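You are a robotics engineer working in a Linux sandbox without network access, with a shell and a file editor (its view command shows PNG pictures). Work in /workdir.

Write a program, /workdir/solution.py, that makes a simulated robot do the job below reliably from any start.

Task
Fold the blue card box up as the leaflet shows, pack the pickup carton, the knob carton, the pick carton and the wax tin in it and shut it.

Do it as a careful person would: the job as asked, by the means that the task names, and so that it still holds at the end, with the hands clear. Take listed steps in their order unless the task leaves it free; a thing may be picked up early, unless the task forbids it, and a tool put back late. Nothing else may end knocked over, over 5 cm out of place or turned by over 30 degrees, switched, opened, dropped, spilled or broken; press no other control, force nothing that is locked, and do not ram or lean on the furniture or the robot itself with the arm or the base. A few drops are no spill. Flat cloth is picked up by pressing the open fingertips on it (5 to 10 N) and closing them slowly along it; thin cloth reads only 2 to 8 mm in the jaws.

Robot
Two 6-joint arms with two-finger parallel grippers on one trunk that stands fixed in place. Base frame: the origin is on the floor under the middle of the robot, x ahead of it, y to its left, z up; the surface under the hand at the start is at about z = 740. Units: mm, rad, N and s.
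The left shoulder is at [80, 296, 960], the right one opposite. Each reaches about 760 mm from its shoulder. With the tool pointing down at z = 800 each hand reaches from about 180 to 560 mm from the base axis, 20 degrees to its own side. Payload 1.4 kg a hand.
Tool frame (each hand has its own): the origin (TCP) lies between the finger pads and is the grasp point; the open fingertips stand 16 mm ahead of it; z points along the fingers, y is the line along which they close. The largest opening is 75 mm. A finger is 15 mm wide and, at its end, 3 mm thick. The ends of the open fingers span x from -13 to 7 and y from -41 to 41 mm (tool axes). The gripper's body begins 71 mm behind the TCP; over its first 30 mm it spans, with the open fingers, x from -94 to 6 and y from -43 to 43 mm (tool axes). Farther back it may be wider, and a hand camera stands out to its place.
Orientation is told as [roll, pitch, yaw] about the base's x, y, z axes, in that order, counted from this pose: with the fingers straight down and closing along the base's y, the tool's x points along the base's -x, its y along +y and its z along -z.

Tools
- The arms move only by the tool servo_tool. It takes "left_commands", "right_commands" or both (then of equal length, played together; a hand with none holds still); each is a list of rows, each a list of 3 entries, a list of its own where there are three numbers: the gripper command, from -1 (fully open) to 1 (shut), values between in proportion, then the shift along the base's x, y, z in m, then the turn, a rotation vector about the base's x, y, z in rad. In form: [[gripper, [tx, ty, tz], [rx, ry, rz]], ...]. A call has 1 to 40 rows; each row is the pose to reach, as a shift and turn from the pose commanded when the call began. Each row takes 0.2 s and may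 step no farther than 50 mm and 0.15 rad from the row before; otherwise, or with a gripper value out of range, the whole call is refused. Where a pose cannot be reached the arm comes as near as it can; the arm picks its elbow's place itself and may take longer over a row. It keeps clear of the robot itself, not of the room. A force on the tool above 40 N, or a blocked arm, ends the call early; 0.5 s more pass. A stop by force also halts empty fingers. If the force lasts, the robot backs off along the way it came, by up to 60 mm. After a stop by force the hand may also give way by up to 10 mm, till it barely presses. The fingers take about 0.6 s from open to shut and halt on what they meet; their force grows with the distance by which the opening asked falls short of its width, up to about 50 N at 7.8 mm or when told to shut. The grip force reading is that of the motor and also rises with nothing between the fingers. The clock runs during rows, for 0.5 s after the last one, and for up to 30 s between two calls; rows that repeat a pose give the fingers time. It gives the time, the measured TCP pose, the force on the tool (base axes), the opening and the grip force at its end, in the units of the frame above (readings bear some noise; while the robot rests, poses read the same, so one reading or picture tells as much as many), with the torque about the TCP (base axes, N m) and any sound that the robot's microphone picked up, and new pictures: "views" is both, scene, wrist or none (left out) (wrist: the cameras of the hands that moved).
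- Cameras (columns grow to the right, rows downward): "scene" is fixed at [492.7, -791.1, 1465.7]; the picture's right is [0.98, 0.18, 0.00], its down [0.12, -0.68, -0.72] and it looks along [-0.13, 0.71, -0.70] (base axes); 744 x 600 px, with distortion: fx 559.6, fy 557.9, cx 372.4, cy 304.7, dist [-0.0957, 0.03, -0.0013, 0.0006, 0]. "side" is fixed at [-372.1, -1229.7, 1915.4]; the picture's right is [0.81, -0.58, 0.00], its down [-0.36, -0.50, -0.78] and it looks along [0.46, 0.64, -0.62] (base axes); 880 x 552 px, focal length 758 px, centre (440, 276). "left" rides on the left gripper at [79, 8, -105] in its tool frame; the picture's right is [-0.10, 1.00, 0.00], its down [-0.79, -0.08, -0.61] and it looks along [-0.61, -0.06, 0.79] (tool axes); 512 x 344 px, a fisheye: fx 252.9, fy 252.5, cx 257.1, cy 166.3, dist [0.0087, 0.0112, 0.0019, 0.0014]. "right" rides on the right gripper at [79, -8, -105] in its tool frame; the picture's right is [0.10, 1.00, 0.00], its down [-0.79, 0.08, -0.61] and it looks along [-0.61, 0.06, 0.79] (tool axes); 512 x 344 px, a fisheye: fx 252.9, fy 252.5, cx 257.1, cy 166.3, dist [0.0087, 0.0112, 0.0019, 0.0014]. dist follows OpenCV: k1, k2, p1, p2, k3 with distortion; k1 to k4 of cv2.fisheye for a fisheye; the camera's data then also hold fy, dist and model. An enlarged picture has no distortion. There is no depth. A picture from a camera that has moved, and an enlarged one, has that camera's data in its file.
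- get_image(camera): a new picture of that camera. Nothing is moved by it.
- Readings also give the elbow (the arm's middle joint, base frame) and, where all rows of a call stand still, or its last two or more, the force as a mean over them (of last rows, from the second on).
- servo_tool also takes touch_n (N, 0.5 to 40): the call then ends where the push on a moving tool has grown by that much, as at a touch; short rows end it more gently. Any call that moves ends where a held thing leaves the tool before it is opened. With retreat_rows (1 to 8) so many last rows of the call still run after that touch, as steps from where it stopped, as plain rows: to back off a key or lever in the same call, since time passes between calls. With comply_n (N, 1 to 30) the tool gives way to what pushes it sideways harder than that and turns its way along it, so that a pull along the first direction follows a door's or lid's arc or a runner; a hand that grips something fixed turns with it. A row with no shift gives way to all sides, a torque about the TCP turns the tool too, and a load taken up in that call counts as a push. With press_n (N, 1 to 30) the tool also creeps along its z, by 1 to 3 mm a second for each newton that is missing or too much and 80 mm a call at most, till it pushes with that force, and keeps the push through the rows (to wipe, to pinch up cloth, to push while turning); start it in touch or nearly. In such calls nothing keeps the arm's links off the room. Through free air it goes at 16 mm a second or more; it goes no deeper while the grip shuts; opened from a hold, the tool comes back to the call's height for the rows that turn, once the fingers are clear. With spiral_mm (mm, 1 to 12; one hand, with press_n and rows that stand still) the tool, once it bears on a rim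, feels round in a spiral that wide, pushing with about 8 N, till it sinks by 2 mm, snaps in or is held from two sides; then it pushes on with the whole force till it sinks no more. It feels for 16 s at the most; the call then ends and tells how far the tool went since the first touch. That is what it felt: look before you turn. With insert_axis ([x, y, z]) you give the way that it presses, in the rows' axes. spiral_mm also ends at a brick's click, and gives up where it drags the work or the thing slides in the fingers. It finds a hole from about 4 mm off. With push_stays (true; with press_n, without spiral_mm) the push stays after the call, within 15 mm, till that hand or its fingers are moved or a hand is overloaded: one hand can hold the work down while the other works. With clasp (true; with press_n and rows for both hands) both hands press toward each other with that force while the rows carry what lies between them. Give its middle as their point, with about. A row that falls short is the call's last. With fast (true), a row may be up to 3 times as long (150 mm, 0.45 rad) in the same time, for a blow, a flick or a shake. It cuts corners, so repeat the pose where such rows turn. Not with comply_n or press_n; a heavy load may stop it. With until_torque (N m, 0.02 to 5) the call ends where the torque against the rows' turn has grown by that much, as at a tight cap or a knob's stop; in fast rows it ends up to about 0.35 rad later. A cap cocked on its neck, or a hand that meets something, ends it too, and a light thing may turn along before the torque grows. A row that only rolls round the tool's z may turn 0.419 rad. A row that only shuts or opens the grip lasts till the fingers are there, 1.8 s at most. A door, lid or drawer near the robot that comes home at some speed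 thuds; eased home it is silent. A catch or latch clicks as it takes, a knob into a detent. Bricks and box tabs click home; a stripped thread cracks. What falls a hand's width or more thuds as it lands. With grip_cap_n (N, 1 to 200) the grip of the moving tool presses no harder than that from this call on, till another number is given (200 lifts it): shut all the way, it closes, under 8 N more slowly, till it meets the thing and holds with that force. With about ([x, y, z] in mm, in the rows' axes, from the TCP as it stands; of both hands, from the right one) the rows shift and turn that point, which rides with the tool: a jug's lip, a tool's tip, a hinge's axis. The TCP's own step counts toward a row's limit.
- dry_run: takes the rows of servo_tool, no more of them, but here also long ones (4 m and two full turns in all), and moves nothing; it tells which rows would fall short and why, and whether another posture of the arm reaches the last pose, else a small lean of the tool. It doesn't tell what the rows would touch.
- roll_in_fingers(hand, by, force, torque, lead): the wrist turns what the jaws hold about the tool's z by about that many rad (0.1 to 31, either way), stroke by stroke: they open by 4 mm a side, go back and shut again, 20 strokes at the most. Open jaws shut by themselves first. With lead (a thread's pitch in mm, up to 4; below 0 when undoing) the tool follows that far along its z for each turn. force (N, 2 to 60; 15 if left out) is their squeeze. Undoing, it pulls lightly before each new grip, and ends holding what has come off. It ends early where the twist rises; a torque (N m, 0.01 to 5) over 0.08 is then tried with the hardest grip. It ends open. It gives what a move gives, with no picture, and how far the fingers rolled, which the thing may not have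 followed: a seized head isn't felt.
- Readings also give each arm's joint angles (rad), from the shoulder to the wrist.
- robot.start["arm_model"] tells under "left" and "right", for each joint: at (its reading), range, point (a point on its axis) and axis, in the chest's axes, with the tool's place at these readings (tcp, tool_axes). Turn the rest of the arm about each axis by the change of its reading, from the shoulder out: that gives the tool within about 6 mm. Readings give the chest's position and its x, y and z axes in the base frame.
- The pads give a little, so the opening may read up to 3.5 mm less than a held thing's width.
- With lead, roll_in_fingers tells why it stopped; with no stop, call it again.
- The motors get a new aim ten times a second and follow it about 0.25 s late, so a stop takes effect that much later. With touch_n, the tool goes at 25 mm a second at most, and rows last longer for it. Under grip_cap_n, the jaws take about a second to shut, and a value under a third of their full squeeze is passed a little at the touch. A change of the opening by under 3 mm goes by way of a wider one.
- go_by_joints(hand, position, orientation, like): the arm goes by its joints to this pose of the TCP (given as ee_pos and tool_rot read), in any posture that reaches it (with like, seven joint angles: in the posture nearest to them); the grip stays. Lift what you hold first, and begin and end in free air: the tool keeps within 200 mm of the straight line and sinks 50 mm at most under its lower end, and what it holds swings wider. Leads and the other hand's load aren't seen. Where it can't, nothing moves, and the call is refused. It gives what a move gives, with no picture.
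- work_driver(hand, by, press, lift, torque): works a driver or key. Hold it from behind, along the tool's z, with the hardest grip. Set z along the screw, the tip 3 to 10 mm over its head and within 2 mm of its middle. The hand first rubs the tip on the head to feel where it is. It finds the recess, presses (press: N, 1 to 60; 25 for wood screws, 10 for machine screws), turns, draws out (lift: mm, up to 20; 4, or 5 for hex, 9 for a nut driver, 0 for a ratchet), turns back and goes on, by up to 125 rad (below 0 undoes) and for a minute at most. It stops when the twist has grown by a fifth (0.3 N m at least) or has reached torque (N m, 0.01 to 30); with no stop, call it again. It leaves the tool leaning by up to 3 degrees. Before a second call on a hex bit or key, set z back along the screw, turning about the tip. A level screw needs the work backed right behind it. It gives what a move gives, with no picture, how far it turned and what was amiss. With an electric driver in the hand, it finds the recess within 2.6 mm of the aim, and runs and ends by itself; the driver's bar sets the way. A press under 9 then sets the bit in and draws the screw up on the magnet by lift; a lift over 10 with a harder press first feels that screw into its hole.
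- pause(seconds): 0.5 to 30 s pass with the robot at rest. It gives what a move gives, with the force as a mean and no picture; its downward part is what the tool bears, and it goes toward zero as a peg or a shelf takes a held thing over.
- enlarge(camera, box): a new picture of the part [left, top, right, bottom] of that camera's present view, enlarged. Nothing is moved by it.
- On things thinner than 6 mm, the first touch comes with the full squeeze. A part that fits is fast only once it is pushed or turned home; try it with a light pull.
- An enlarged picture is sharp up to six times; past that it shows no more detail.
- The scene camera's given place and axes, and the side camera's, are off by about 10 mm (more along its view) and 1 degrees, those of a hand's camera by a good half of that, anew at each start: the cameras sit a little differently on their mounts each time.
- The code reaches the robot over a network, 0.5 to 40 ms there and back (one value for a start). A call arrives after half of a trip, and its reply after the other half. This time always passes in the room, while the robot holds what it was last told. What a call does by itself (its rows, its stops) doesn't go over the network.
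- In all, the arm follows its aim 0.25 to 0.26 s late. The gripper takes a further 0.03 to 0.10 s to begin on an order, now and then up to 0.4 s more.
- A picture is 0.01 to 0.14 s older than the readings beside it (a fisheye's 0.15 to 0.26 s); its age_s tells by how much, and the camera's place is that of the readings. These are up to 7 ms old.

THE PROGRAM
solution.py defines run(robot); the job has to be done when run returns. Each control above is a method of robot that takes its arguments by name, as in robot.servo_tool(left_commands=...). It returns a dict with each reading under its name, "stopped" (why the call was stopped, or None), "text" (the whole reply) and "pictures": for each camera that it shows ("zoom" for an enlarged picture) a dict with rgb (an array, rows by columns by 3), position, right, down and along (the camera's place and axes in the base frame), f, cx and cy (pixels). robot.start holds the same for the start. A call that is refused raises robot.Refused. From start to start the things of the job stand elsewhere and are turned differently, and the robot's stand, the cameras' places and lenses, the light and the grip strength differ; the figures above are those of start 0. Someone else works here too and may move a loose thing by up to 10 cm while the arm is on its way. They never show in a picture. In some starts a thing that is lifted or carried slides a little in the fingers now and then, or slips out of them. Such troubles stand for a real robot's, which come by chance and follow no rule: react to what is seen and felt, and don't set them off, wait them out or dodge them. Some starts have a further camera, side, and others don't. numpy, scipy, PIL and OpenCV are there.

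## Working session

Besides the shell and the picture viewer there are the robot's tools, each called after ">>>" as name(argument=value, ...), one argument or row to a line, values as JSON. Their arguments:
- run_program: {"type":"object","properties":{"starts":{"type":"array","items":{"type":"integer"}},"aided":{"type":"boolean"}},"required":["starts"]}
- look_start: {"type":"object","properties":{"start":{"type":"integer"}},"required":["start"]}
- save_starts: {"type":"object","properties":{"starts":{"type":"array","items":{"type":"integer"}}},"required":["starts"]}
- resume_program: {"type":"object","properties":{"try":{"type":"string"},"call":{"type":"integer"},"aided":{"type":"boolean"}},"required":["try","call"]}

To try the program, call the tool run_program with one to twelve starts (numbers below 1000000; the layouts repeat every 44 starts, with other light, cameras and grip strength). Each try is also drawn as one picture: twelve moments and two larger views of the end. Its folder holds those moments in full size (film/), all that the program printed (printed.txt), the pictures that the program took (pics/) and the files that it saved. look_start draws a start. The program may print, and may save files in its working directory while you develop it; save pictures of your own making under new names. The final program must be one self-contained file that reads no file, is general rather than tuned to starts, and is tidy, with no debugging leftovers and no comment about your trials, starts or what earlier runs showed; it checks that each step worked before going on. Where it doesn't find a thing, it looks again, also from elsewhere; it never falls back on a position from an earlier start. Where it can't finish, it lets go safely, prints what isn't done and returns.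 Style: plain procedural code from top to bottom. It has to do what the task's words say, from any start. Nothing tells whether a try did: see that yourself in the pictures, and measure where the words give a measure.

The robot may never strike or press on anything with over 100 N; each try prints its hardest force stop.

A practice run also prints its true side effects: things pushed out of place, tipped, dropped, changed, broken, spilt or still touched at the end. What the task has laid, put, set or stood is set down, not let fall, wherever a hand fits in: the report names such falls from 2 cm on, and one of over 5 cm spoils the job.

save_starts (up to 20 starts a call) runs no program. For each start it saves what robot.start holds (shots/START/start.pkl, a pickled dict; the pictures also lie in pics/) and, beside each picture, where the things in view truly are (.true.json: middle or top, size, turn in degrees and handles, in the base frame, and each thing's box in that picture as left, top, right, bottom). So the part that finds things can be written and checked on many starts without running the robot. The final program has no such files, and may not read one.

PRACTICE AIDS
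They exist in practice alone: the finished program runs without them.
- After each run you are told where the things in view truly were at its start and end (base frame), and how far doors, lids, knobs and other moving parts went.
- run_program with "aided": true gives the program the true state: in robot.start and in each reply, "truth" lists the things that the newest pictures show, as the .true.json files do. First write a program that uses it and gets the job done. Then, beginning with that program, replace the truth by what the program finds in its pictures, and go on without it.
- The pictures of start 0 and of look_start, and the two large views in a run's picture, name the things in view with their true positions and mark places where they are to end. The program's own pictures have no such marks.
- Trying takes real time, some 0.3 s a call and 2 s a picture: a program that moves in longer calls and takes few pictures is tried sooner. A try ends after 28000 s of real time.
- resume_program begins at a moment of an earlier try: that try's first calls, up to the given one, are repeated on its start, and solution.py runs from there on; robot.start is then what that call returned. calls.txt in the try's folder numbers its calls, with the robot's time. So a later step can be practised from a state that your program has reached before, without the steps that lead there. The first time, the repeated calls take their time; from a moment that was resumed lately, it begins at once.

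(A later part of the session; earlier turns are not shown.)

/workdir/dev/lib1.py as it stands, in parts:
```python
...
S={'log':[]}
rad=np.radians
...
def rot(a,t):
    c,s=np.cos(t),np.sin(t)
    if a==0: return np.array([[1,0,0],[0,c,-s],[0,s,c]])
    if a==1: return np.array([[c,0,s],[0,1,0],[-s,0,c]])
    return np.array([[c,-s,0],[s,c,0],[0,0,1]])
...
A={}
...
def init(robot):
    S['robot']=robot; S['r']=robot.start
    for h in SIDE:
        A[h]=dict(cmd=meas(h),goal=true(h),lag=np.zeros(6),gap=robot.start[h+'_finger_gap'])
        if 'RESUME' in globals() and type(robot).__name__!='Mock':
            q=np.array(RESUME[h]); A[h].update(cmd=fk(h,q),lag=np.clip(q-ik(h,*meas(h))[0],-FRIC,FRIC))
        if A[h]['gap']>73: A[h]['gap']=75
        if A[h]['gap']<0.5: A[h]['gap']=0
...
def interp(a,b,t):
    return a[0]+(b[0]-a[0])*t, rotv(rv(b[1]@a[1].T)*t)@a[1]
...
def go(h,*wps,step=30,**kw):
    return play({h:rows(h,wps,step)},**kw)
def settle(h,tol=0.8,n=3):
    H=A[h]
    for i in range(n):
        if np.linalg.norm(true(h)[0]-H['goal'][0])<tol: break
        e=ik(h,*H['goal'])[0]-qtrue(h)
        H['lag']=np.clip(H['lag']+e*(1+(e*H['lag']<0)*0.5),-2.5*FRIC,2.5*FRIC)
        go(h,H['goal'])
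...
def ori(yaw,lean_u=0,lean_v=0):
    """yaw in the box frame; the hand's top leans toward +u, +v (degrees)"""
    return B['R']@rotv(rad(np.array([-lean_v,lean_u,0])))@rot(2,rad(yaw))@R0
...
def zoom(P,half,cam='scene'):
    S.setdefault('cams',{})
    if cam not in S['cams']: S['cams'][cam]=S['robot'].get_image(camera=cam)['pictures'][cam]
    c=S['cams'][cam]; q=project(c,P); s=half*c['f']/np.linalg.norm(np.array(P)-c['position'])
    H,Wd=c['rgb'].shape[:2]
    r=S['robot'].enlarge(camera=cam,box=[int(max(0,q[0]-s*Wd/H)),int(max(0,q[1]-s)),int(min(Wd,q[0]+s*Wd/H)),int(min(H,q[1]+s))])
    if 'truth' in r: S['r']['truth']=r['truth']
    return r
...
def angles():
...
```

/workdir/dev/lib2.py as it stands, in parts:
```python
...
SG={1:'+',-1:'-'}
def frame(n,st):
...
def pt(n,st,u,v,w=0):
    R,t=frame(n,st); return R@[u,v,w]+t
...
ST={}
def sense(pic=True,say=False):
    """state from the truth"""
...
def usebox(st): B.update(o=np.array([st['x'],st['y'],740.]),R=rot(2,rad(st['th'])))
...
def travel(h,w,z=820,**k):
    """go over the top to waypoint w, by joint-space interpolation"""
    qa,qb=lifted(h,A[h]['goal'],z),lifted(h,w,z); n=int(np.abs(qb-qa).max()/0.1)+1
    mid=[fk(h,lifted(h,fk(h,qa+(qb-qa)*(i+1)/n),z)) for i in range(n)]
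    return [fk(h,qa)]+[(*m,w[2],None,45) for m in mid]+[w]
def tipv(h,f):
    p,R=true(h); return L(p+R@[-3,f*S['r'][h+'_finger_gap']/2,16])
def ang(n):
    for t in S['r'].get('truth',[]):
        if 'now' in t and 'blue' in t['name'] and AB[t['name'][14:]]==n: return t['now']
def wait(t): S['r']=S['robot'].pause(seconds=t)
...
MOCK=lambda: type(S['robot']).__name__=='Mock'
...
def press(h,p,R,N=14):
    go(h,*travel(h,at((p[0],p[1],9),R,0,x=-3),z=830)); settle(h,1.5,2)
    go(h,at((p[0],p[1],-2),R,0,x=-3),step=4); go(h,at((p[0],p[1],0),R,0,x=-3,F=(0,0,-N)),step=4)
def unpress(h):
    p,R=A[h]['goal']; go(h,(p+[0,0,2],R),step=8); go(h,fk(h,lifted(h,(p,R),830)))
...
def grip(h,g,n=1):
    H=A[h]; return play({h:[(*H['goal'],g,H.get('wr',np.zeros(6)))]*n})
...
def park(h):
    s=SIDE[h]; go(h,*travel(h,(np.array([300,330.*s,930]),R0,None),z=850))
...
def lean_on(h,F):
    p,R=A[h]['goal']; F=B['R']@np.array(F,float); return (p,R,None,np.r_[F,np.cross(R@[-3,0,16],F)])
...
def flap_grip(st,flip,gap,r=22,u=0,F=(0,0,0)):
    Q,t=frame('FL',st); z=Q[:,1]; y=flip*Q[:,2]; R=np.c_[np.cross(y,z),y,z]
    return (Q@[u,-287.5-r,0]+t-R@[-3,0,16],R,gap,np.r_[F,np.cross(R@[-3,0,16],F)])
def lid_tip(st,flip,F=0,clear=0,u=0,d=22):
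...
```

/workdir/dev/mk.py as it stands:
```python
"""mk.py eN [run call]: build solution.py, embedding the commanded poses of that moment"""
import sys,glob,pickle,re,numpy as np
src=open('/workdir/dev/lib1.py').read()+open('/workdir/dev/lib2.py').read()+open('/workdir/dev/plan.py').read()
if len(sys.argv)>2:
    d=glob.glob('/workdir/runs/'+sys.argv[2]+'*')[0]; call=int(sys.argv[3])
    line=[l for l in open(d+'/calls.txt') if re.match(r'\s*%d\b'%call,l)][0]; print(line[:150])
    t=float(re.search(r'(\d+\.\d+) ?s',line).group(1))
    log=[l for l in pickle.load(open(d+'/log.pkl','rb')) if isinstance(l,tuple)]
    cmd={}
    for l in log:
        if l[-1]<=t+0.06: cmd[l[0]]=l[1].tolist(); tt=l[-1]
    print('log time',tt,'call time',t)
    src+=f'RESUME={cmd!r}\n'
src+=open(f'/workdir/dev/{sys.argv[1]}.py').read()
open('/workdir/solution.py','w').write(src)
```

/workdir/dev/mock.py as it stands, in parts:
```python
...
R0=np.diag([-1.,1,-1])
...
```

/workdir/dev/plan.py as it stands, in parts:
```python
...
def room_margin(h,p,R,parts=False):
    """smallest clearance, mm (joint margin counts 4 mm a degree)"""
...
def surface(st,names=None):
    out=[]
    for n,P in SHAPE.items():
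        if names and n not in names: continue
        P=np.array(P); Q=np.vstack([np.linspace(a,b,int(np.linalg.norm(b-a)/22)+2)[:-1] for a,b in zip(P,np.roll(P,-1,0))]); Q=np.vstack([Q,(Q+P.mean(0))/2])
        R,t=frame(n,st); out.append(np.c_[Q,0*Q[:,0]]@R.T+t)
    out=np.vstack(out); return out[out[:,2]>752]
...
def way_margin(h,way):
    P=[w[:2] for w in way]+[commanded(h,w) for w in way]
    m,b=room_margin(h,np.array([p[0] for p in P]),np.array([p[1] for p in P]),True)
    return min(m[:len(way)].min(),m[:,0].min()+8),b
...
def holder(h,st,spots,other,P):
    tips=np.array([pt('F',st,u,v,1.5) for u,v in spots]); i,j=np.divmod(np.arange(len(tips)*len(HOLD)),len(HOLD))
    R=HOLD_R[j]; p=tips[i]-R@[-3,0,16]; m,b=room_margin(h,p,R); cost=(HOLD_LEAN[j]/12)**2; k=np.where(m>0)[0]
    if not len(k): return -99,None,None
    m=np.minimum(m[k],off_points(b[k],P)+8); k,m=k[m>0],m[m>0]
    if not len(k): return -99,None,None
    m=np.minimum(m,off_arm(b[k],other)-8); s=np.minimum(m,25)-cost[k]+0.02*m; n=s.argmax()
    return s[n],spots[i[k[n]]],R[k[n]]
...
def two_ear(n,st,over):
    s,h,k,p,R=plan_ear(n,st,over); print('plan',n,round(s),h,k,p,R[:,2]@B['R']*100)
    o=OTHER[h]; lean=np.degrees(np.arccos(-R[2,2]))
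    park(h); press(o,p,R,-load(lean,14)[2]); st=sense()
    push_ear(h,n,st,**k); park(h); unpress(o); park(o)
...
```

View /workdir/start0/pics/000_scene.png

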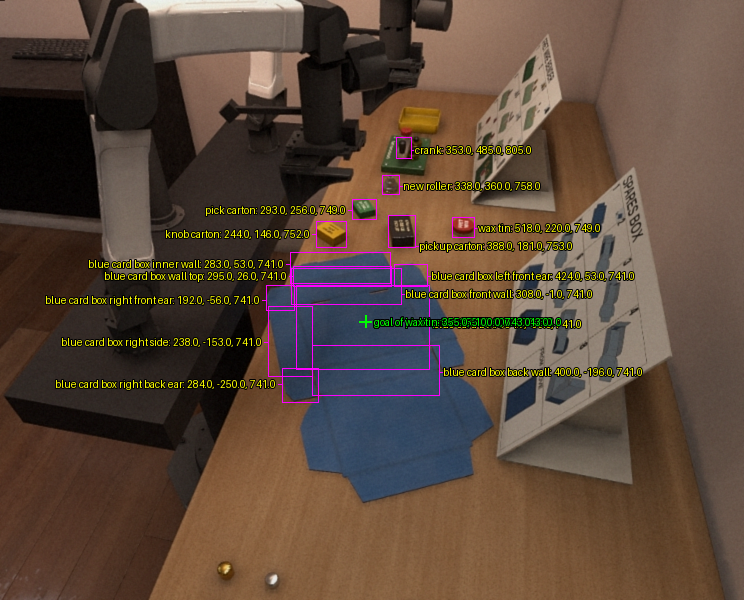

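```bash
cd /workdir; ls runs/071_start0 runs/071_start0/film; tail -5 runs/071_start0/calls.txt; cat runs/071_start0/printed.txt | tail -20; ls runs/071_start0/pics | tail -5
```

```text
runs/071_start0:
calls.txt
film
film.png
log.pkl
pics
printed.txt
solution.py

runs/071_start0/film:
00_668s.png
01_668s.png
02_668s.png
03_668s.png
04_668s.png
05_668s.png
06_703s.png
07_703s.png
08_703s.png
09_703s.png
10_717s.png
11_717s.png
385 710.5 s servo_tool
386 712.2 s servo_tool
387 713.5 s servo_tool
388 717.3 s servo_tool
389 717.3 s enlarge
ST x=385 y=2 FL=102 W-=22 FW=90 WT=88 IW=92 FE+=90 FE-=90 S+=90 S-=90 BE+=57 BE-=74 W+=93
plan W- 15 right -210 -1 -15 (0, -150) [ -0.8 -46.9 -88.3]
2:g59.7 f0.4 l-7.2 o[45.8  1.4] i[-13.5   8.9] e21.3
4:g60.1 f2.7 l-7.4 o[43.5  1.9] i[-16.1   9.6] e21.7
6:g55.2 f2.3 l-8.3 o[37.3 12.7] i[-17.4  20.6] e37.3
8:g48.0 f2.4 l-8.6 o[29.7 20.1] i[-17.7  27.2] e51.5
11:g37.0 f2.1 l-5.7 o[18.6 28.8] i[-18.2  32.4] e70.1
14:g30.3 f1.9 l-0.1 o[ 3.3 31.2] i[-27.   31.2] e91.2
17:g30.3 f2.1 l-1.3 o[-15.   26.5] i[-45.3  27.1] e124.2
20:g30.1 f1.5 l-1.4 o[-21.6  20. ] i[-51.7  20.7] e140.5
24:g30.0 f0.8 l0.1 o[-27.6   8.6] i[-57.6   8.5] e163.2
over:g30.1 f0.9 l0.2 o[-27.2  13.1] i[-57.3  13. ] e156.8
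done | W-90.7 BE-74.1 BE+57.2 W+93.4 FL102.4 S-89.5 S+89.5 IW86.4
421_zoom.png
427_zoom.json
427_zoom.png
449_zoom.json
449_zoom.png
```

```bash
cd /workdir; python3 dev/mont.py 071 '449_zoom,film/11*' 2 700 0.75
```

```text
/workdir/runs/071_start0 2
```

View /tmp/m.png

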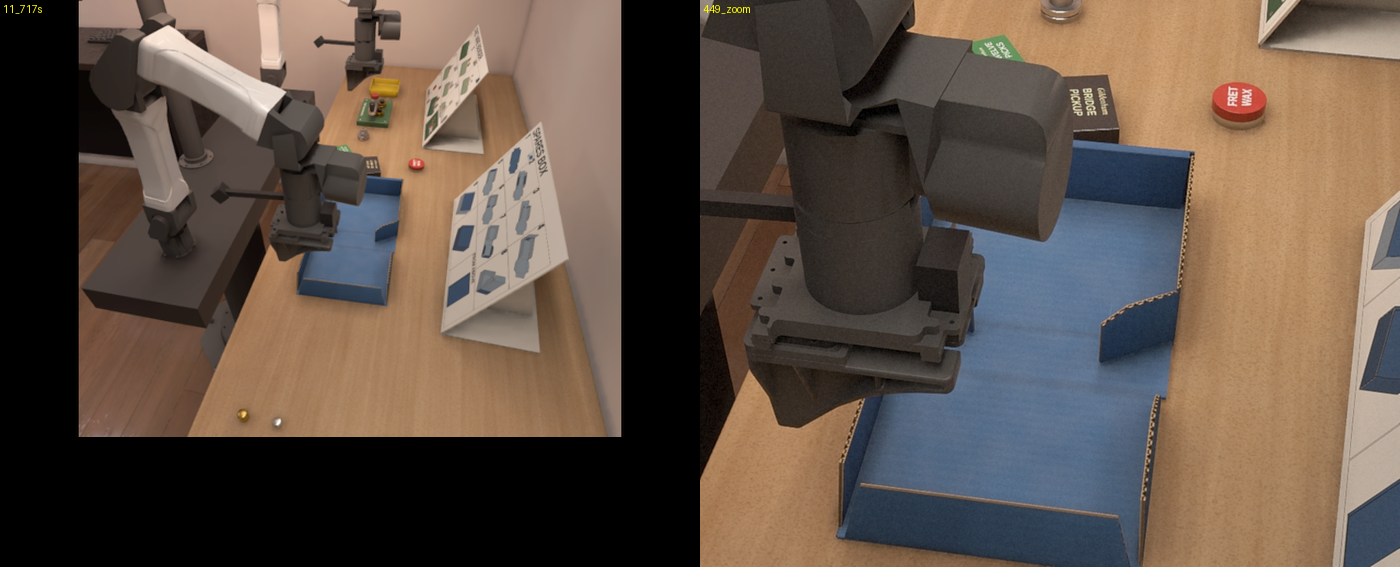

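```bash
cd /workdir; cat > dev/e23.py <<'E'
def run(robot):
    init(robot); h='right'; st=sense(False)
    if MOCK(): ST.update(x=385,y=2,th=1); park('right'); park('left')
    ST.update({'FW':90,'WT':88,'IW':92,'FE+':90,'FE-':90,'S+':90,'S-':90,'BE+':57,'BE-':74,'W+':93,'FL':102,'W-':91,'BW':0,'LID':0}); st=sense()
    def pr(i): sense(); print(i,tipv(h,0)[1:],np.round(S['r'][h+'_wrist_force'][1:]),*[f'{n}{ang(n)}' for n in ('BW','LID','FL','W+','W-','BE+','BE-')],angles()[:22] if 'box' in angles() else '')
    press('left',(0,10),ori(0,0,28),12)
    way=[{**st,'BW':b,'LID':b/12,'FL':102-b/5} for b in np.linspace(0,37,9)]; u=-30
    flip=max((1,-1),key=lambda f:min(room_margin(h,*flap_grip(s,f,0,u=u)[:2])[0] for s in way))
    go(h,*travel(h,flap_grip(st,flip,30,r=75,u=u),z=830),flap_grip(st,flip,30,u=u)); settle(h,1.5,2); grip(h,0,5); pr('pinch')
    go(h,*[flap_grip(s,flip,0,u=u,F=frame('LID',s)[0][:,2]*1.2) for s in way[1:]],step=12); wait(2); pr('up')
    back=[{**st,'BW':b,'LID':1} for b in (30,24,18)]
    go(h,*[flap_grip(s,flip,0,u=u) for s in back],step=12); grip(h,30,3); go(h,flap_grip(back[-1],flip,30,r=75,u=u)); grip(h,0,3); pr('free'); st=sense()
    if MOCK(): st['BW']=17
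    K=np.array([(st['BW'],st['LID']),(45,14),(65,30),(78,45)])
    flip=max((1,-1),key=lambda f:min(room_margin(h,*lid_tip({**st,'BW':b,'LID':l},f)[:2])[0] for b,l in K)); print('flip',flip)
    a=lid_tip(st,flip,0,12); go(h,*travel(h,(a[0]+[0,0,80],a[1],0),z=870),a); settle(h,2,1)
    for i in range(3):
        go(h,*[lid_tip({**st,'BW':b,'LID':l},flip,1.3) for b,l in np.linspace(K[i],K[i+1],5)],step=15); pr(K[i+1])
    wait(2); go(h,*[lid_tip({**st,'BW':b,'LID':l},flip,0,c) for b,l,c in np.linspace((78,45,0),(42,20,15),6)],step=20); pr('back')
E
python3 dev/mk.py e23 071 389; python3 dev/mock.py | grep -E 'plan|mock|tight|LIMIT|Error|flip'
```

```text
389 717.3 s enlarge

log time 717.3 call time 717.3
flip 1
mock ok 22 calls 41 s
tight (call: arms, body) {}
```

>>> resume_program(
  try="071_start0",
  call=389,
  aided=true,
)

```text
start 0: the program ran to its end; ended at 759 s after 30 calls; force stops 0; side effects: order box is still touched; picture: runs/072_start0/film.png
truly, at the start (base frame, mm): blue card box middle [354.0, -99.0, 741.0], turned -155.0 degrees; pickup carton middle [388.0, 181.0, 753.0], turned -76.0 degrees; blue card box inside top [355.0, -100.0, 743.0], turned -155.0 degrees; knob carton middle [244.0, 146.0, 752.0], turned -35.0 degrees; pick carton middle [293.0, 256.0, 749.0], turned 123.0 degrees; wax tin middle [518.0, 220.0, 749.0], turned 92.0 degrees; blue card box right front ear middle [192.0, -56.0, 741.0], turned to -0.0 degrees (shut 90.0, open 0.0); blue card box right side middle [238.0, -153.0, 741.0], turned to -0.0 degrees (shut 90.0, open 0.0); blue card box front wall middle [308.0, -1.0, 741.0], turned to -0.0 degrees (shut 90.0, open 0.0); blue card box wall top middle [295.0, 26.0, 741.0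], turned to 0.0 degrees (shut 90.0, open 0.0); new roller middle [338.0, 360.0, 758.0], turned -70.0 degrees; blue card box inner wall middle [283.0, 53.0, 741.0], turned to 0.0 degrees (shut 90.0, open 0.0); blue card box right back ear middle [284.0, -250.0, 741.0], turned to 0.0 degrees (shut 90.0, open 0.0); blue card box back wall middle [400.0, -196.0, 741.0], turned to -0.0 degrees (shut 90.0, open 0.0); crank middle [353.0, 485.0, 805.0], turned -90.0 degrees; blue card box left front ear middle [424.0, 53.0, 741.0], turned to -0.0 degrees (shut 90.0, open 0.0)
truly, at the end (base frame, mm): blue card box middle [385.0, 2.0, 741.0], turned -179.0 degrees; pickup carton middle [388.0, 181.0, 753.0], turned -76.0 degrees; blue card box inside top [385.0, 0.0, 743.0], turned -179.0 degrees; knob carton middle [244.0, 146.0, 752.0], turned -35.0 degrees; pick carton middle [293.0, 256.0, 749.0], turned 123.0 degrees; wax tin middle [518.0, 220.0, 749.0], turned 92.0 degrees; blue card box inner wall middle [384.0, 77.0, 768.0], turned to 86.5 degrees (shut 90.0, open 0.0); blue card box front wall middle [384.0, 84.0, 768.0], turned to 89.5 degrees (shut 90.0, open 0.0); blue card box wall top middle [384.0, 81.0, 794.0], turned to 92.7 degrees (shut 90.0, open 0.0); blue card box left front ear middle [456.0, 82.0, 768.0], turned to 89.6 degrees (shut 90.0, open 0.0); blue card box right front ear middle [311.0, 79.0, 768.0], turned to 89.6 degrees (shut 90.0, open 0.0); blue card box left side middle [487.0, 4.0, 768.0], turned to 89.5 degrees (shut 90.0, open 0.0); blue card box right side middle [284.0, 0.0, 768.0], turned to 89.5 degrees (shut 90.0, open 0.0); blue card box lid flap middle [390.0, -270.0, 808.0], turned to 95.3 degrees (shut 90.0, open 0.0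); blue card box back wall middle [387.0, -106.0, 741.0], turned to 0.0 degrees (shut 90.0, open 0.0); blue card box right back ear middle [313.0, -86.0, 768.0], turned to 74.0 degrees (shut 90.0, open 0.0)
truly, parts that move: blue card box right front ear turns from 90 (shut) to 0 (open) degrees: -0 at the start, -0 to 89.6 on the way, 89.6 at the end; blue card box right side turns from 90 (shut) to 0 (open) degrees: -0 at the start, -0 to 89.5 on the way, 89.5 at the end; blue card box front wall turns from 90 (shut) to 0 (open) degrees: -0 at the start, -0 to 89.5 on the way, 89.5 at the end; blue card box wall top turns from 90 (shut) to 0 (open) degrees: 0 at the start, 0 to 92.8 on the way, 92.7 at the end; blue card box inner wall turns from 90 (shut) to 0 (open) degrees: 0 at the start, 0 to 86.5 on the way, 86.5 at the end; blue card box right back ear turns from 90 (shut) to 0 (open) degrees: 0 at the start, 0 to 74.1 on the way, 74 at the end; blue card box back wall turns from 90 (shut) to 0 (open) degrees: -0 at the start, -0.1 to 5.1 on the way, 0 at the end; blue card box left front ear turns from 90 (shut) to 0 (open) degrees: -0 at the start, -0 to 89.6 on the way, 89.6 at the end
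pinch [-284.9   21. ] [0. 2.] BW0.0 LID-0.0 FL102.2 W+None W-90.7 BE+None BE-None 
up [-217.6  140.7] [-3. -2.] BWNone LID45.9 FL81.1 W+None W-90.7 BE+None BE-None 
free [-238.4  133.7] [-1. -1.] BW0.0 LIDNone FL95.4 W+None W-90.7 BE+None BE-None 
flip 1
[45. 14.] [-191.7  150.1] [-0. -2.] BW0.0 LIDNone FL95.4 W+None W-None BE+None BE-74.1 
[65. 30.] [-91.5 181.5] [-2. -2.] BW0.0 LIDNone FLNone W+None W-None BE+57.5 BE-74.1 
[78. 45.] [-19.6 164.9] [-6. -2.] BW0.0 LIDNone FLNone W+None W-None BE+57.5 BE-74.1 
back [-210.2  144.4] [0. 1.] BW0.0 LIDNone FL95.3 W+None W-None BE+None BE-74.0
```

```bash
cd /workdir; python3 dev/mont.py last '*zoom' 4 480 0.75; grep -c . runs/072_start0/calls.txt
```

```text
/workdir/runs/072_start0 10
419
```

View /tmp/m.png

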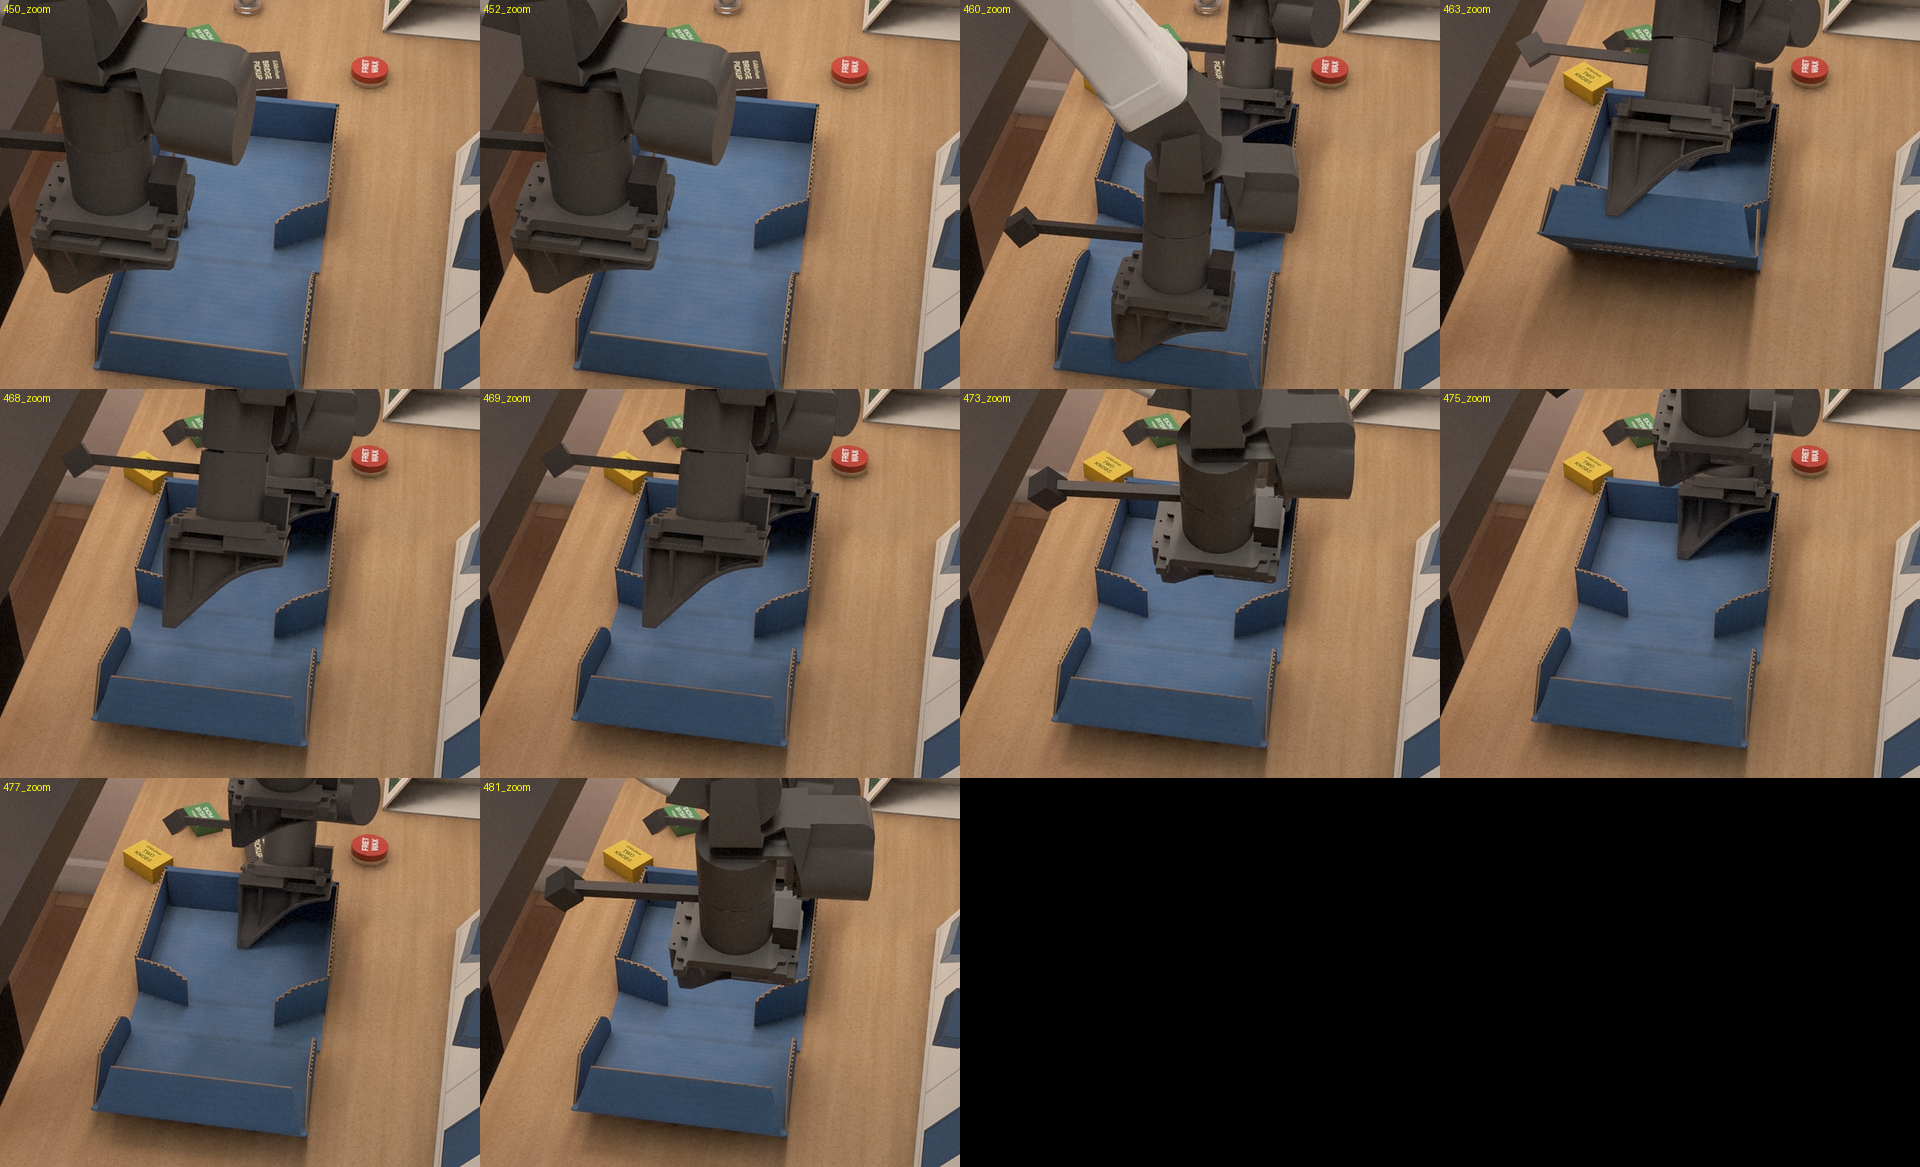

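```bash
cd /workdir; cat > dev/e24.py <<'E'
def run(robot):
    init(robot); h='right'; st=sense(False)
    if MOCK(): ST.update(x=385,y=2,th=1); park('right'); park('left')
    ST.update({'FW':90,'WT':88,'IW':92,'FE+':90,'FE-':90,'S+':90,'S-':90,'BE+':57,'BE-':74,'W+':93,'FL':102,'W-':91,'BW':0,'LID':0}); st=sense()
    for n in ('BE+','BE-'): two_ear(n,st,155); st=sense(say=True)
    def pr(i): sense(); print(i,tipv(h,0)[1:],np.round(S['r'][h+'_wrist_force'][1:]),*[f'{n}{ang(n)}' for n in ('BW','LID','FL','W+','W-','BE+','BE-')],angles()[:22] if 'box' in angles() else '')
    press('left',(0,10),ori(0,0,28),12)
    way=[{**st,'BW':b,'LID':b/12,'FL':102-b/5} for b in np.linspace(0,37,9)]; u=-30
    flip=max((1,-1),key=lambda f:min(room_margin(h,*flap_grip(s,f,0,u=u)[:2])[0] for s in way))
    go(h,*travel(h,flap_grip(st,flip,30,r=75,u=u),z=830),flap_grip(st,flip,30,u=u)); settle(h,1.5,2); grip(h,0,5); pr('pinch')
    go(h,*[flap_grip(s,flip,0,u=u,F=frame('LID',s)[0][:,2]*1.2) for s in way[1:]],step=12); wait(2); pr('up')
    back=[{**st,'BW':b,'LID':1} for b in (30,24,18)]
    go(h,*[flap_grip(s,flip,0,u=u) for s in back],step=12); grip(h,30,3); go(h,flap_grip(back[-1],flip,30,r=75,u=u)); grip(h,0,3); pr('free'); st=sense()
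    zoom(pt('LID',st,0,-200),110); print(angles())
E
python3 dev/mk.py e24 071 389; python3 dev/mock.py | grep -E 'plan|mock|tight|LIMIT|Error|flip'
```

```text
389 717.3 s enlarge

log time 717.3 call time 717.3
plan BE+ 22 right {'yaw0': 0, 'lean': 20, 'pitch': 0, 'over': 155} (30, 0) [ -0.5 -25.9 -96.6]
plan BE- 21 right {'yaw0': 0, 'lean': 35, 'pitch': 0, 'over': 155} (30, 0) [ -0.5 -25.9 -96.6]
mock ok 48 calls 91 s
tight (call: arms, body) {}
```

>>> resume_program(
  try="071_start0",
  call=389,
  aided=true,
)

```text
start 0: the program ran to its end; ended at 820 s after 55 calls; force stops 0; side effects: order box is still touched; picture: runs/073_start0/film.png
truly, at the start (base frame, mm): blue card box middle [354.0, -99.0, 741.0], turned -155.0 degrees; pickup carton middle [388.0, 181.0, 753.0], turned -76.0 degrees; blue card box inside top [355.0, -100.0, 743.0], turned -155.0 degrees; knob carton middle [244.0, 146.0, 752.0], turned -35.0 degrees; pick carton middle [293.0, 256.0, 749.0], turned 123.0 degrees; wax tin middle [518.0, 220.0, 749.0], turned 92.0 degrees; blue card box right front ear middle [192.0, -56.0, 741.0], turned to -0.0 degrees (shut 90.0, open 0.0); blue card box right side middle [238.0, -153.0, 741.0], turned to -0.0 degrees (shut 90.0, open 0.0); blue card box front wall middle [308.0, -1.0, 741.0], turned to -0.0 degrees (shut 90.0, open 0.0); blue card box wall top middle [295.0, 26.0, 741.0], turned to 0.0 degrees (shut 90.0, open 0.0); new roller middle [338.0, 360.0, 758.0], turned -70.0 degrees; blue card box inner wall middle [283.0, 53.0, 741.0], turned to 0.0 degrees (shut 90.0, open 0.0); blue card box right back ear middle [284.0, -250.0, 741.0], turned to 0.0 degrees (shut 90.0, open 0.0); blue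 card box back wall middle [400.0, -196.0, 741.0], turned to -0.0 degrees (shut 90.0, open 0.0); crank middle [353.0, 485.0, 805.0], turned -90.0 degrees; blue card box left front ear middle [424.0, 53.0, 741.0], turned to -0.0 degrees (shut 90.0, open 0.0)
truly, at the end (base frame, mm): blue card box middle [385.0, 2.0, 741.0], turned -179.0 degrees; pickup carton middle [388.0, 181.0, 753.0], turned -76.0 degrees; blue card box inside top [385.0, 0.0, 743.0], turned -179.0 degrees; knob carton middle [244.0, 146.0, 752.0], turned -35.0 degrees; pick carton middle [293.0, 256.0, 749.0], turned 123.0 degrees; wax tin middle [518.0, 220.0, 749.0], turned 92.0 degrees; blue card box inner wall middle [384.0, 77.0, 768.0], turned to 86.5 degrees (shut 90.0, open 0.0); blue card box front wall middle [384.0, 84.0, 768.0], turned to 89.5 degrees (shut 90.0, open 0.0); blue card box wall top middle [384.0, 81.0, 794.0], turned to 92.7 degrees (shut 90.0, open 0.0); blue card box left front ear middle [456.0, 82.0, 768.0], turned to 89.6 degrees (shut 90.0, open 0.0); blue card box right side middle [284.0, 1.0, 768.0], turned to 89.5 degrees (shut 90.0, open 0.0); blue card box left side middle [487.0, 4.0, 768.0], turned to 89.5 degrees (shut 90.0, open 0.0); blue card box left back ear middle [459.0, -70.0, 768.0], turned to 100.7 degrees (shut 90.0, open 0.0); blue card box lid flap middle [389.0, -278.0, 782.0], turned to 102.1 degrees (shut 90.0, open 0.0); blue card box right back ear middle [314.0, -76.0, 768.0], turned to 91.6 degrees (shut 90.0, open 0.0); blue card box back wall middle [387.0, -106.0, 744.0], turned to 6.5 degrees (shut 90.0, open 0.0)
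truly, parts that move: blue card box right front ear turns from 90 (shut) to 0 (open) degrees: -0 at the start, -0 to 89.6 on the way, 89.6 at the end; blue card box right side turns from 90 (shut) to 0 (open) degrees: -0 at the start, -0 to 89.5 on the way, 89.5 at the end; blue card box front wall turns from 90 (shut) to 0 (open) degrees: -0 at the start, -0 to 89.5 on the way, 89.5 at the end; blue card box wall top turns from 90 (shut) to 0 (open) degrees: 0 at the start, 0 to 92.8 on the way, 92.7 at the end; blue card box inner wall turns from 90 (shut) to 0 (open) degrees: 0 at the start, 0 to 86.5 on the way, 86.5 at the end; blue card box right back ear turns from 90 (shut) to 0 (open) degrees: 0 at the start, 0 to 161.9 on the way, 91.6 at the end; blue card box back wall turns from 90 (shut) to 0 (open) degrees: -0 at the start, -0.1 to 6.5 on the way, 6.5 at the end; blue card box left front ear turns from 90 (shut) to 0 (open) degrees: -0 at the start, -0 to 89.6 on the way, 89.6 at the end
plan BE+ 22 right {'yaw0': 0, 'lean': 20, 'pitch': 0, 'over': 155} (30, 0) [ -0.5 -25.9 -96.6]
over | BE+170.8 S+89.5 IW86.5 FW89.5 FE+89.6 WT92.8 S-89.5 BE-74.1 W+93.4
done | S+89.5 BE+100.8 IW86.5 FW89.5 FE+89.6 WT92.8 S-89.5 BE-74.1 W+93.4
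ST x=386 y=2 FL=102 W-=91 FW=90 WT=93 IW=86 FE+=90 FE-=90 S+=90 S-=90 BE+=57 BE-=74 W+=93
plan BE- 21 right {'yaw0': 0, 'lean': 35, 'pitch': 0, 'over': 155} (30, 0) [ -0.5 -25.9 -96.6]
over | BE-158.2 S-89.5 S+89.5 IW86.5 FW89.5 FE+89.6 WT92.7 BE+100.8 W-90.7
done | S+89.5 BE-91.6 IW86.5 FW89.5 FE+89.6 WT92.7 BE+100.8 S-89.5 W-90.7
ST x=386 y=3 FL=102 W-=91 FW=90 WT=93 IW=86 FE+=90 FE-=90 S+=90 S-=90 BE+=101 BE-=74 W+=93
pinch [-283.9   23. ] [-0.  1.] BWNone LID-0.1 FL102.6 W+None W-90.7 BE+100.7 BE-None 
up [-224.9  146.7] [-5. -1.] BWNone LID12.3 FL91.9 W+None W-90.7 BE+None BE-None 
free [-235.7  131.2] [-2. -2.] BWNone LIDNone FL102.1 W+None W-None BE+100.7 BE-91.6 
| IW86.5 FW89.5 WT92.7 FE+89.6 S-89.5 S+89.5 BE+100.7 FL102.1 BE-91.6 BW6.5
```

```bash
cd /workdir; python3 dev/mont.py last '*zoom' 4 400 0.75 -8::
```

```text
/workdir/runs/073_start0 8
```

View /tmp/m.png

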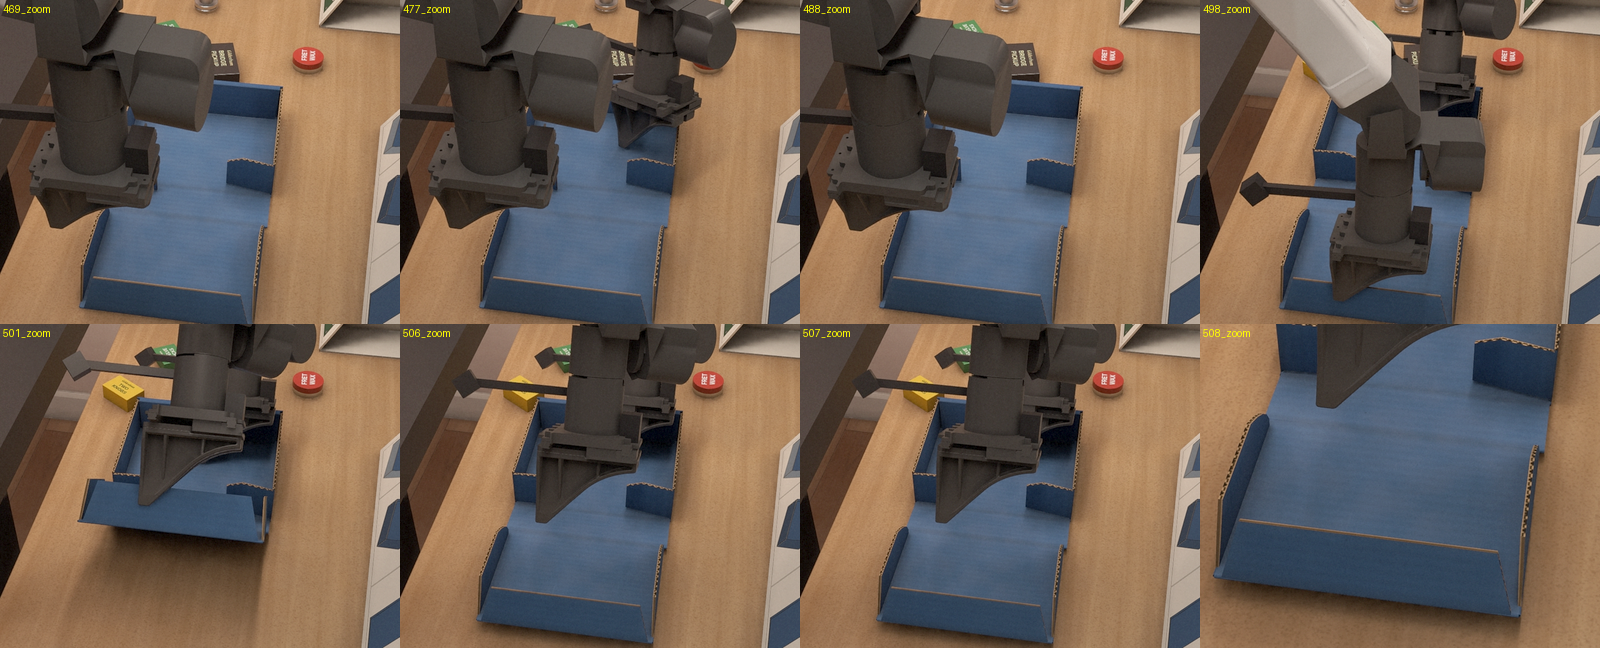

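```bash
cd /workdir; for d in runs/0{4,5,6,7}*; do a=$(stat -c %Y $d/solution.py); b=$(stat -c %Y $d/film.png); f=$(ls -tr $d/pics | head -1); c=$(stat -c %Y $d/pics/$f); l=$(ls -tr $d/pics | tail -1); e=$(stat -c %Y $d/pics/$l); echo "$d $(date -d @$b +%T) sol $((b-a)) firstpic $((b-c)) lastpic $((b-e)) calls $(wc -l < $d/calls.txt) pics $(ls $d/pics | grep -c png) $(tail -1 $d/calls.txt)"; done; stat -c %y solution.py
```

```text
runs/040_start0 00:00:00 sol -1798052458 firstpic 0 lastpic 0 calls 33 pics 0 33 49.6 s servo_tool
runs/041_start0 00:00:00 sol -1798052643 firstpic 0 lastpic 0 calls 95 pics 7 95 165.2 s enlarge
runs/042_start0 00:00:00 sol -1798053257 firstpic 0 lastpic 0 calls 158 pics 10 158 261.7 s enlarge
runs/043_start0 00:00:00 sol -1798053874 firstpic 0 lastpic 0 calls 73 pics 10 73 95.2 s enlarge
runs/044_start0 00:00:00 sol -1798054179 firstpic 0 lastpic 0 calls 191 pics 10 191 290.5 s enlarge
runs/045_start0 00:00:00 sol -1798054937 firstpic 0 lastpic 0 calls 121 pics 14 121 219.6 s enlarge
runs/046_start0 00:00:00 sol -1798055389 firstpic 0 lastpic 0 calls 130 pics 15 130 261.5 s enlarge
runs/047_start0 00:00:00 sol -1798055905 firstpic 0 lastpic 0 calls 160 pics 10 160 292.4 s enlarge
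runs/048_start0 00:00:00 sol -1798056594 firstpic 0 lastpic 0 calls 167 pics 12 167 320.8 s enlarge
runs/049_start0 00:00:00 sol -1798057316 firstpic 0 lastpic 0 calls 168 pics 6 168 321.9 s enlarge
runs/050_start0 00:00:00 sol -1798057793 firstpic 0 lastpic 0 calls 205 pics 7 205 385.4 s enlarge
runs/051_start0 00:00:00 sol -1798058176 firstpic 0 lastpic 0 calls 195 pics 3 195 358.6 s servo_tool
runs/052_start0 00:00:00 sol -1798058416 firstpic 0 lastpic 0 calls 186 pics 2 186 345.9 s servo_tool
runs/053_start0 00:00:00 sol -1798058592 firstpic 0 lastpic 0 calls 349 pics 16 349 669.5 s enlarge
runs/054_start0 00:00:00 sol -1798059174 firstpic 0 lastpic 0 calls 302 pics 7 302 553.8 s enlarge
runs/055_start0 00:00:00 sol -1798059680 firstpic 0 lastpic 0 calls 364 pics 12 364 676.2 s enlarge
runs/056_start0 00:00:00 sol -1798060187 firstpic 0 lastpic 0 calls 265 pics 4 265 479.8 s servo_tool
runs/057_start0 00:00:00 sol -1798060335 firstpic 0 lastpic 0 calls 280 pics 24 280 470.0 s enlarge
runs/058_start0 00:00:00 sol -1798060545 firstpic 0 lastpic 0 calls 310 pics 9 310 586.4 s enlarge
runs/059_start0 00:00:00 sol -1798060842 firstpic 0 lastpic 0 calls 276 pics 4 276 490.2 s servo_tool
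runs/060_start0 00:00:00 sol -1798061074 firstpic 0 lastpic 0 calls 286 pics 6 286 510.5 s enlarge
runs/061_start0 00:00:00 sol -1798061305 firstpic 0 lastpic 0 calls 357 pics 12 357 685.7 s enlarge
runs/062_start0 00:00:00 sol -1798061796 firstpic 0 lastpic 0 calls 255 pics 3 255 469.6 s servo_tool
runs/063_start0 00:00:00 sol -1798062234 firstpic 0 lastpic 0 calls 392 pics 12 392 720.3 s enlarge
runs/064_start0 00:00:00 sol -1798062663 firstpic 0 lastpic 0 calls 399 pics 14 399 723.6 s enlarge
runs/065_start0 00:00:00 sol -1798063094 firstpic 0 lastpic 0 calls 411 pics 3 411 737.9 s servo_tool
runs/066_start0 00:00:00 sol -1798063560 firstpic 0 lastpic 0 calls 415 pics 3 415 741.4 s servo_tool
runs/067_start0 00:00:00 sol -1798063706 firstpic 0 lastpic 0 calls 444 pics 7 444 804.1 s enlarge
runs/068_start0 00:00:00 sol -1798063893 firstpic 0 lastpic 0 calls 466 pics 5 466 851.0 s enlarge
runs/069_start0 00:00:00 sol -1798064117 firstpic 0 lastpic 0 calls 360 pics 13 360 667.8 s enlarge
runs/070_start0 00:00:00 sol -1798064510 firstpic 0 lastpic 0 calls 392 pics 5 392 720.4 s enlarge
runs/071_start0 00:00:00 sol -1798069355 firstpic 0 lastpic 0 calls 389 pics 5 389 717.3 s enlarge
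runs/072_start0 00:00:00 sol -1798069784 firstpic 0 lastpic 0 calls 419 pics 11 419 758.6 s enlarge
runs/073_start0 00:00:00 sol -1798070348 firstpic 0 lastpic 0 calls 444 pics 12 444 820.0 s enlarge
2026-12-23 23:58:28.001075554 +0000ls: cannot access 'runs/040_start0/pics': No such file or directory
stat: cannot statx 'runs/040_start0/pics/': No such file or directory
ls: cannot access 'runs/040_start0/pics': No such file or directory
stat: cannot statx 'runs/040_start0/pics/': No such file or directory
ls: cannot access 'runs/040_start0/pics': No such file or directory
```

```bash
cd /workdir; cat >> dev/lib2.py <<'E'
def wing_grip(st,s,gap,flip=1,F=0,back=0,lean=None):
    e=st['BW']+st['LID']; Rb=rot(2,rad(st['th'])); lean=np.interp(e,(0,115),(-32,35)) if lean is None else lean
    R=Rb@rot(0,-rad(lean))@rot(2,flip*np.pi/2)@R0; f=frame('LID',st)[0][:,2]*F
    return (pt('W'+SG[s],st,s*(97.1+31),-250)-R@[-3,0,8+back],R,gap,np.r_[f,np.cross(R@[-3,0,8],f)])
E
cat > dev/e25.py <<'E'
import time
def run(robot):
    init(robot); h='right'; st=sense(False); t0=time.time()
    if MOCK(): ST.update(x=385,y=2,th=1); park('right'); park('left'); press('left',(0,10),ori(0,0,28),12)
    ST.update({'FW':90,'WT':88,'IW':92,'FE+':90,'FE-':90,'S+':90,'S-':90,'BE+':100,'BE-':92,'W+':93,'FL':102,'W-':91,'BW':6.5,'LID':0}); st=dict(ST); usebox(st)
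    def pr(i): sense(); print(i,tipv(h,0)[1:],np.round(S['r'][h+'_wrist_force'][1:]),S['r'][h+'_finger_force'],*[f'{n}{ang(n)}' for n in ('BW','LID','FL','W+','W-')],angles()[:22] if 'box' in angles() else '')
    A['left']['wr']=lean_on('left',(0,0,-12))[3]; unpress('left'); press('left',(45,20),ori(0,0,28),12)
    K=np.array([(st['BW'],0),(25,6),(47,13),(70,22),(87,30)])
    way=lambda a,b,n:[{**st,'BW':b_,'LID':l} for b_,l in np.linspace(a,b,n)[1:]]
    go(h,*travel(h,wing_grip(st,-1,24,back=55),z=830),wing_grip(st,-1,24)); settle(h,1.5,2); grip(h,1.2,5); pr('pinch')
    for i in range(4):
        go(h,*[wing_grip(s,-1,1.2,F=1.5) for s in way(K[i],K[i+1],5)],step=12); pr(K[i+1])
    wait(2); go(h,*[wing_grip(s,-1,1.2) for s in way(K[-1],(48,10),7)],step=15); s={**st,'BW':48,'LID':10}
    grip(h,24,3); go(h,wing_grip(s,-1,24,back=70)); park(h); pr('free'); print('real',time.time()-t0)
E
python3 dev/mk.py e25 073 444; python3 dev/mock.py | grep -E 'plan|mock|tight|LIMIT|Error|flip'
```

```text
444 820.0 s enlarge

log time 819.9 call time 820.0
LIMIT right [289.2 -39.5 908.5] [ 58.8  49.2  60.9  91.9 102.3 -29. ] -0.08
mock FAILED at call 22
tight (call: arms, body) {21: (2, 70)}
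```

```bash
cd /workdir; sed -i 's/(0,115),(-32,35)/(0,100),(-35,18)/' dev/lib2.py; sed -i 's/(70,22),(87,30)/(70,19),(87,23)/; s/(45,20),ori(0,0,28),12)/(50,20),ori(0,0,33),12)/' dev/e25.py; python3 dev/mk.py e25 073 444; python3 dev/mock.py | grep -E 'plan|mock|tight|LIMIT|Error|flip'
```

```text
444 820.0 s enlarge

log time 819.9 call time 820.0
mock ok 26 calls 48 s
tight (call: arms, body) {22: (-11, 65), 23: (-5, 72)}
```

```bash
cd /workdir; python3 - <<'E'
s=open('dev/e25.py').read()
s=s.replace("    A['left']['wr']=lean_on('left',(0,0,-12))[3]; unpress('left'); press('left',(50,20),ori(0,0,33),12)\n","")
s=s.replace("    go(h,*travel(h,wing_grip","""    all_=way(K[0],K[2],3)+way(K[2],K[4],4); m,b=way_margin(h,[wing_grip(s,-1,1.2) for s in all_])
    sc,p,R=holder('left',st,[(u,v) for u in (-30,0,30,60) for v in (0,25,50)],b,np.vstack([surface(s) for s in all_])); print('plan',m,sc,p,R[:,2]*100,R[:,0]*100)
    A['left']['wr']=lean_on('left',(0,0,-12))[3]; unpress('left'); press('left',p,R,12)
    go(h,*travel(h,wing_grip""")
open('dev/e25.py','w').write(s)
E
python3 dev/mk.py e25 073 444; python3 dev/mock.py | grep -E 'plan|mock|tight|LIMIT|Error|flip'
```

```text
444 820.0 s enlarge

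log time 819.9 call time 820.0
plan 1.7312676977467802 2.5970413999147803 (60, 25) [-32.1 -55.7 -76.6] [-94.2  10.1  32.1]
mock ok 26 calls 49 s
tight (call: arms, body) {}
```

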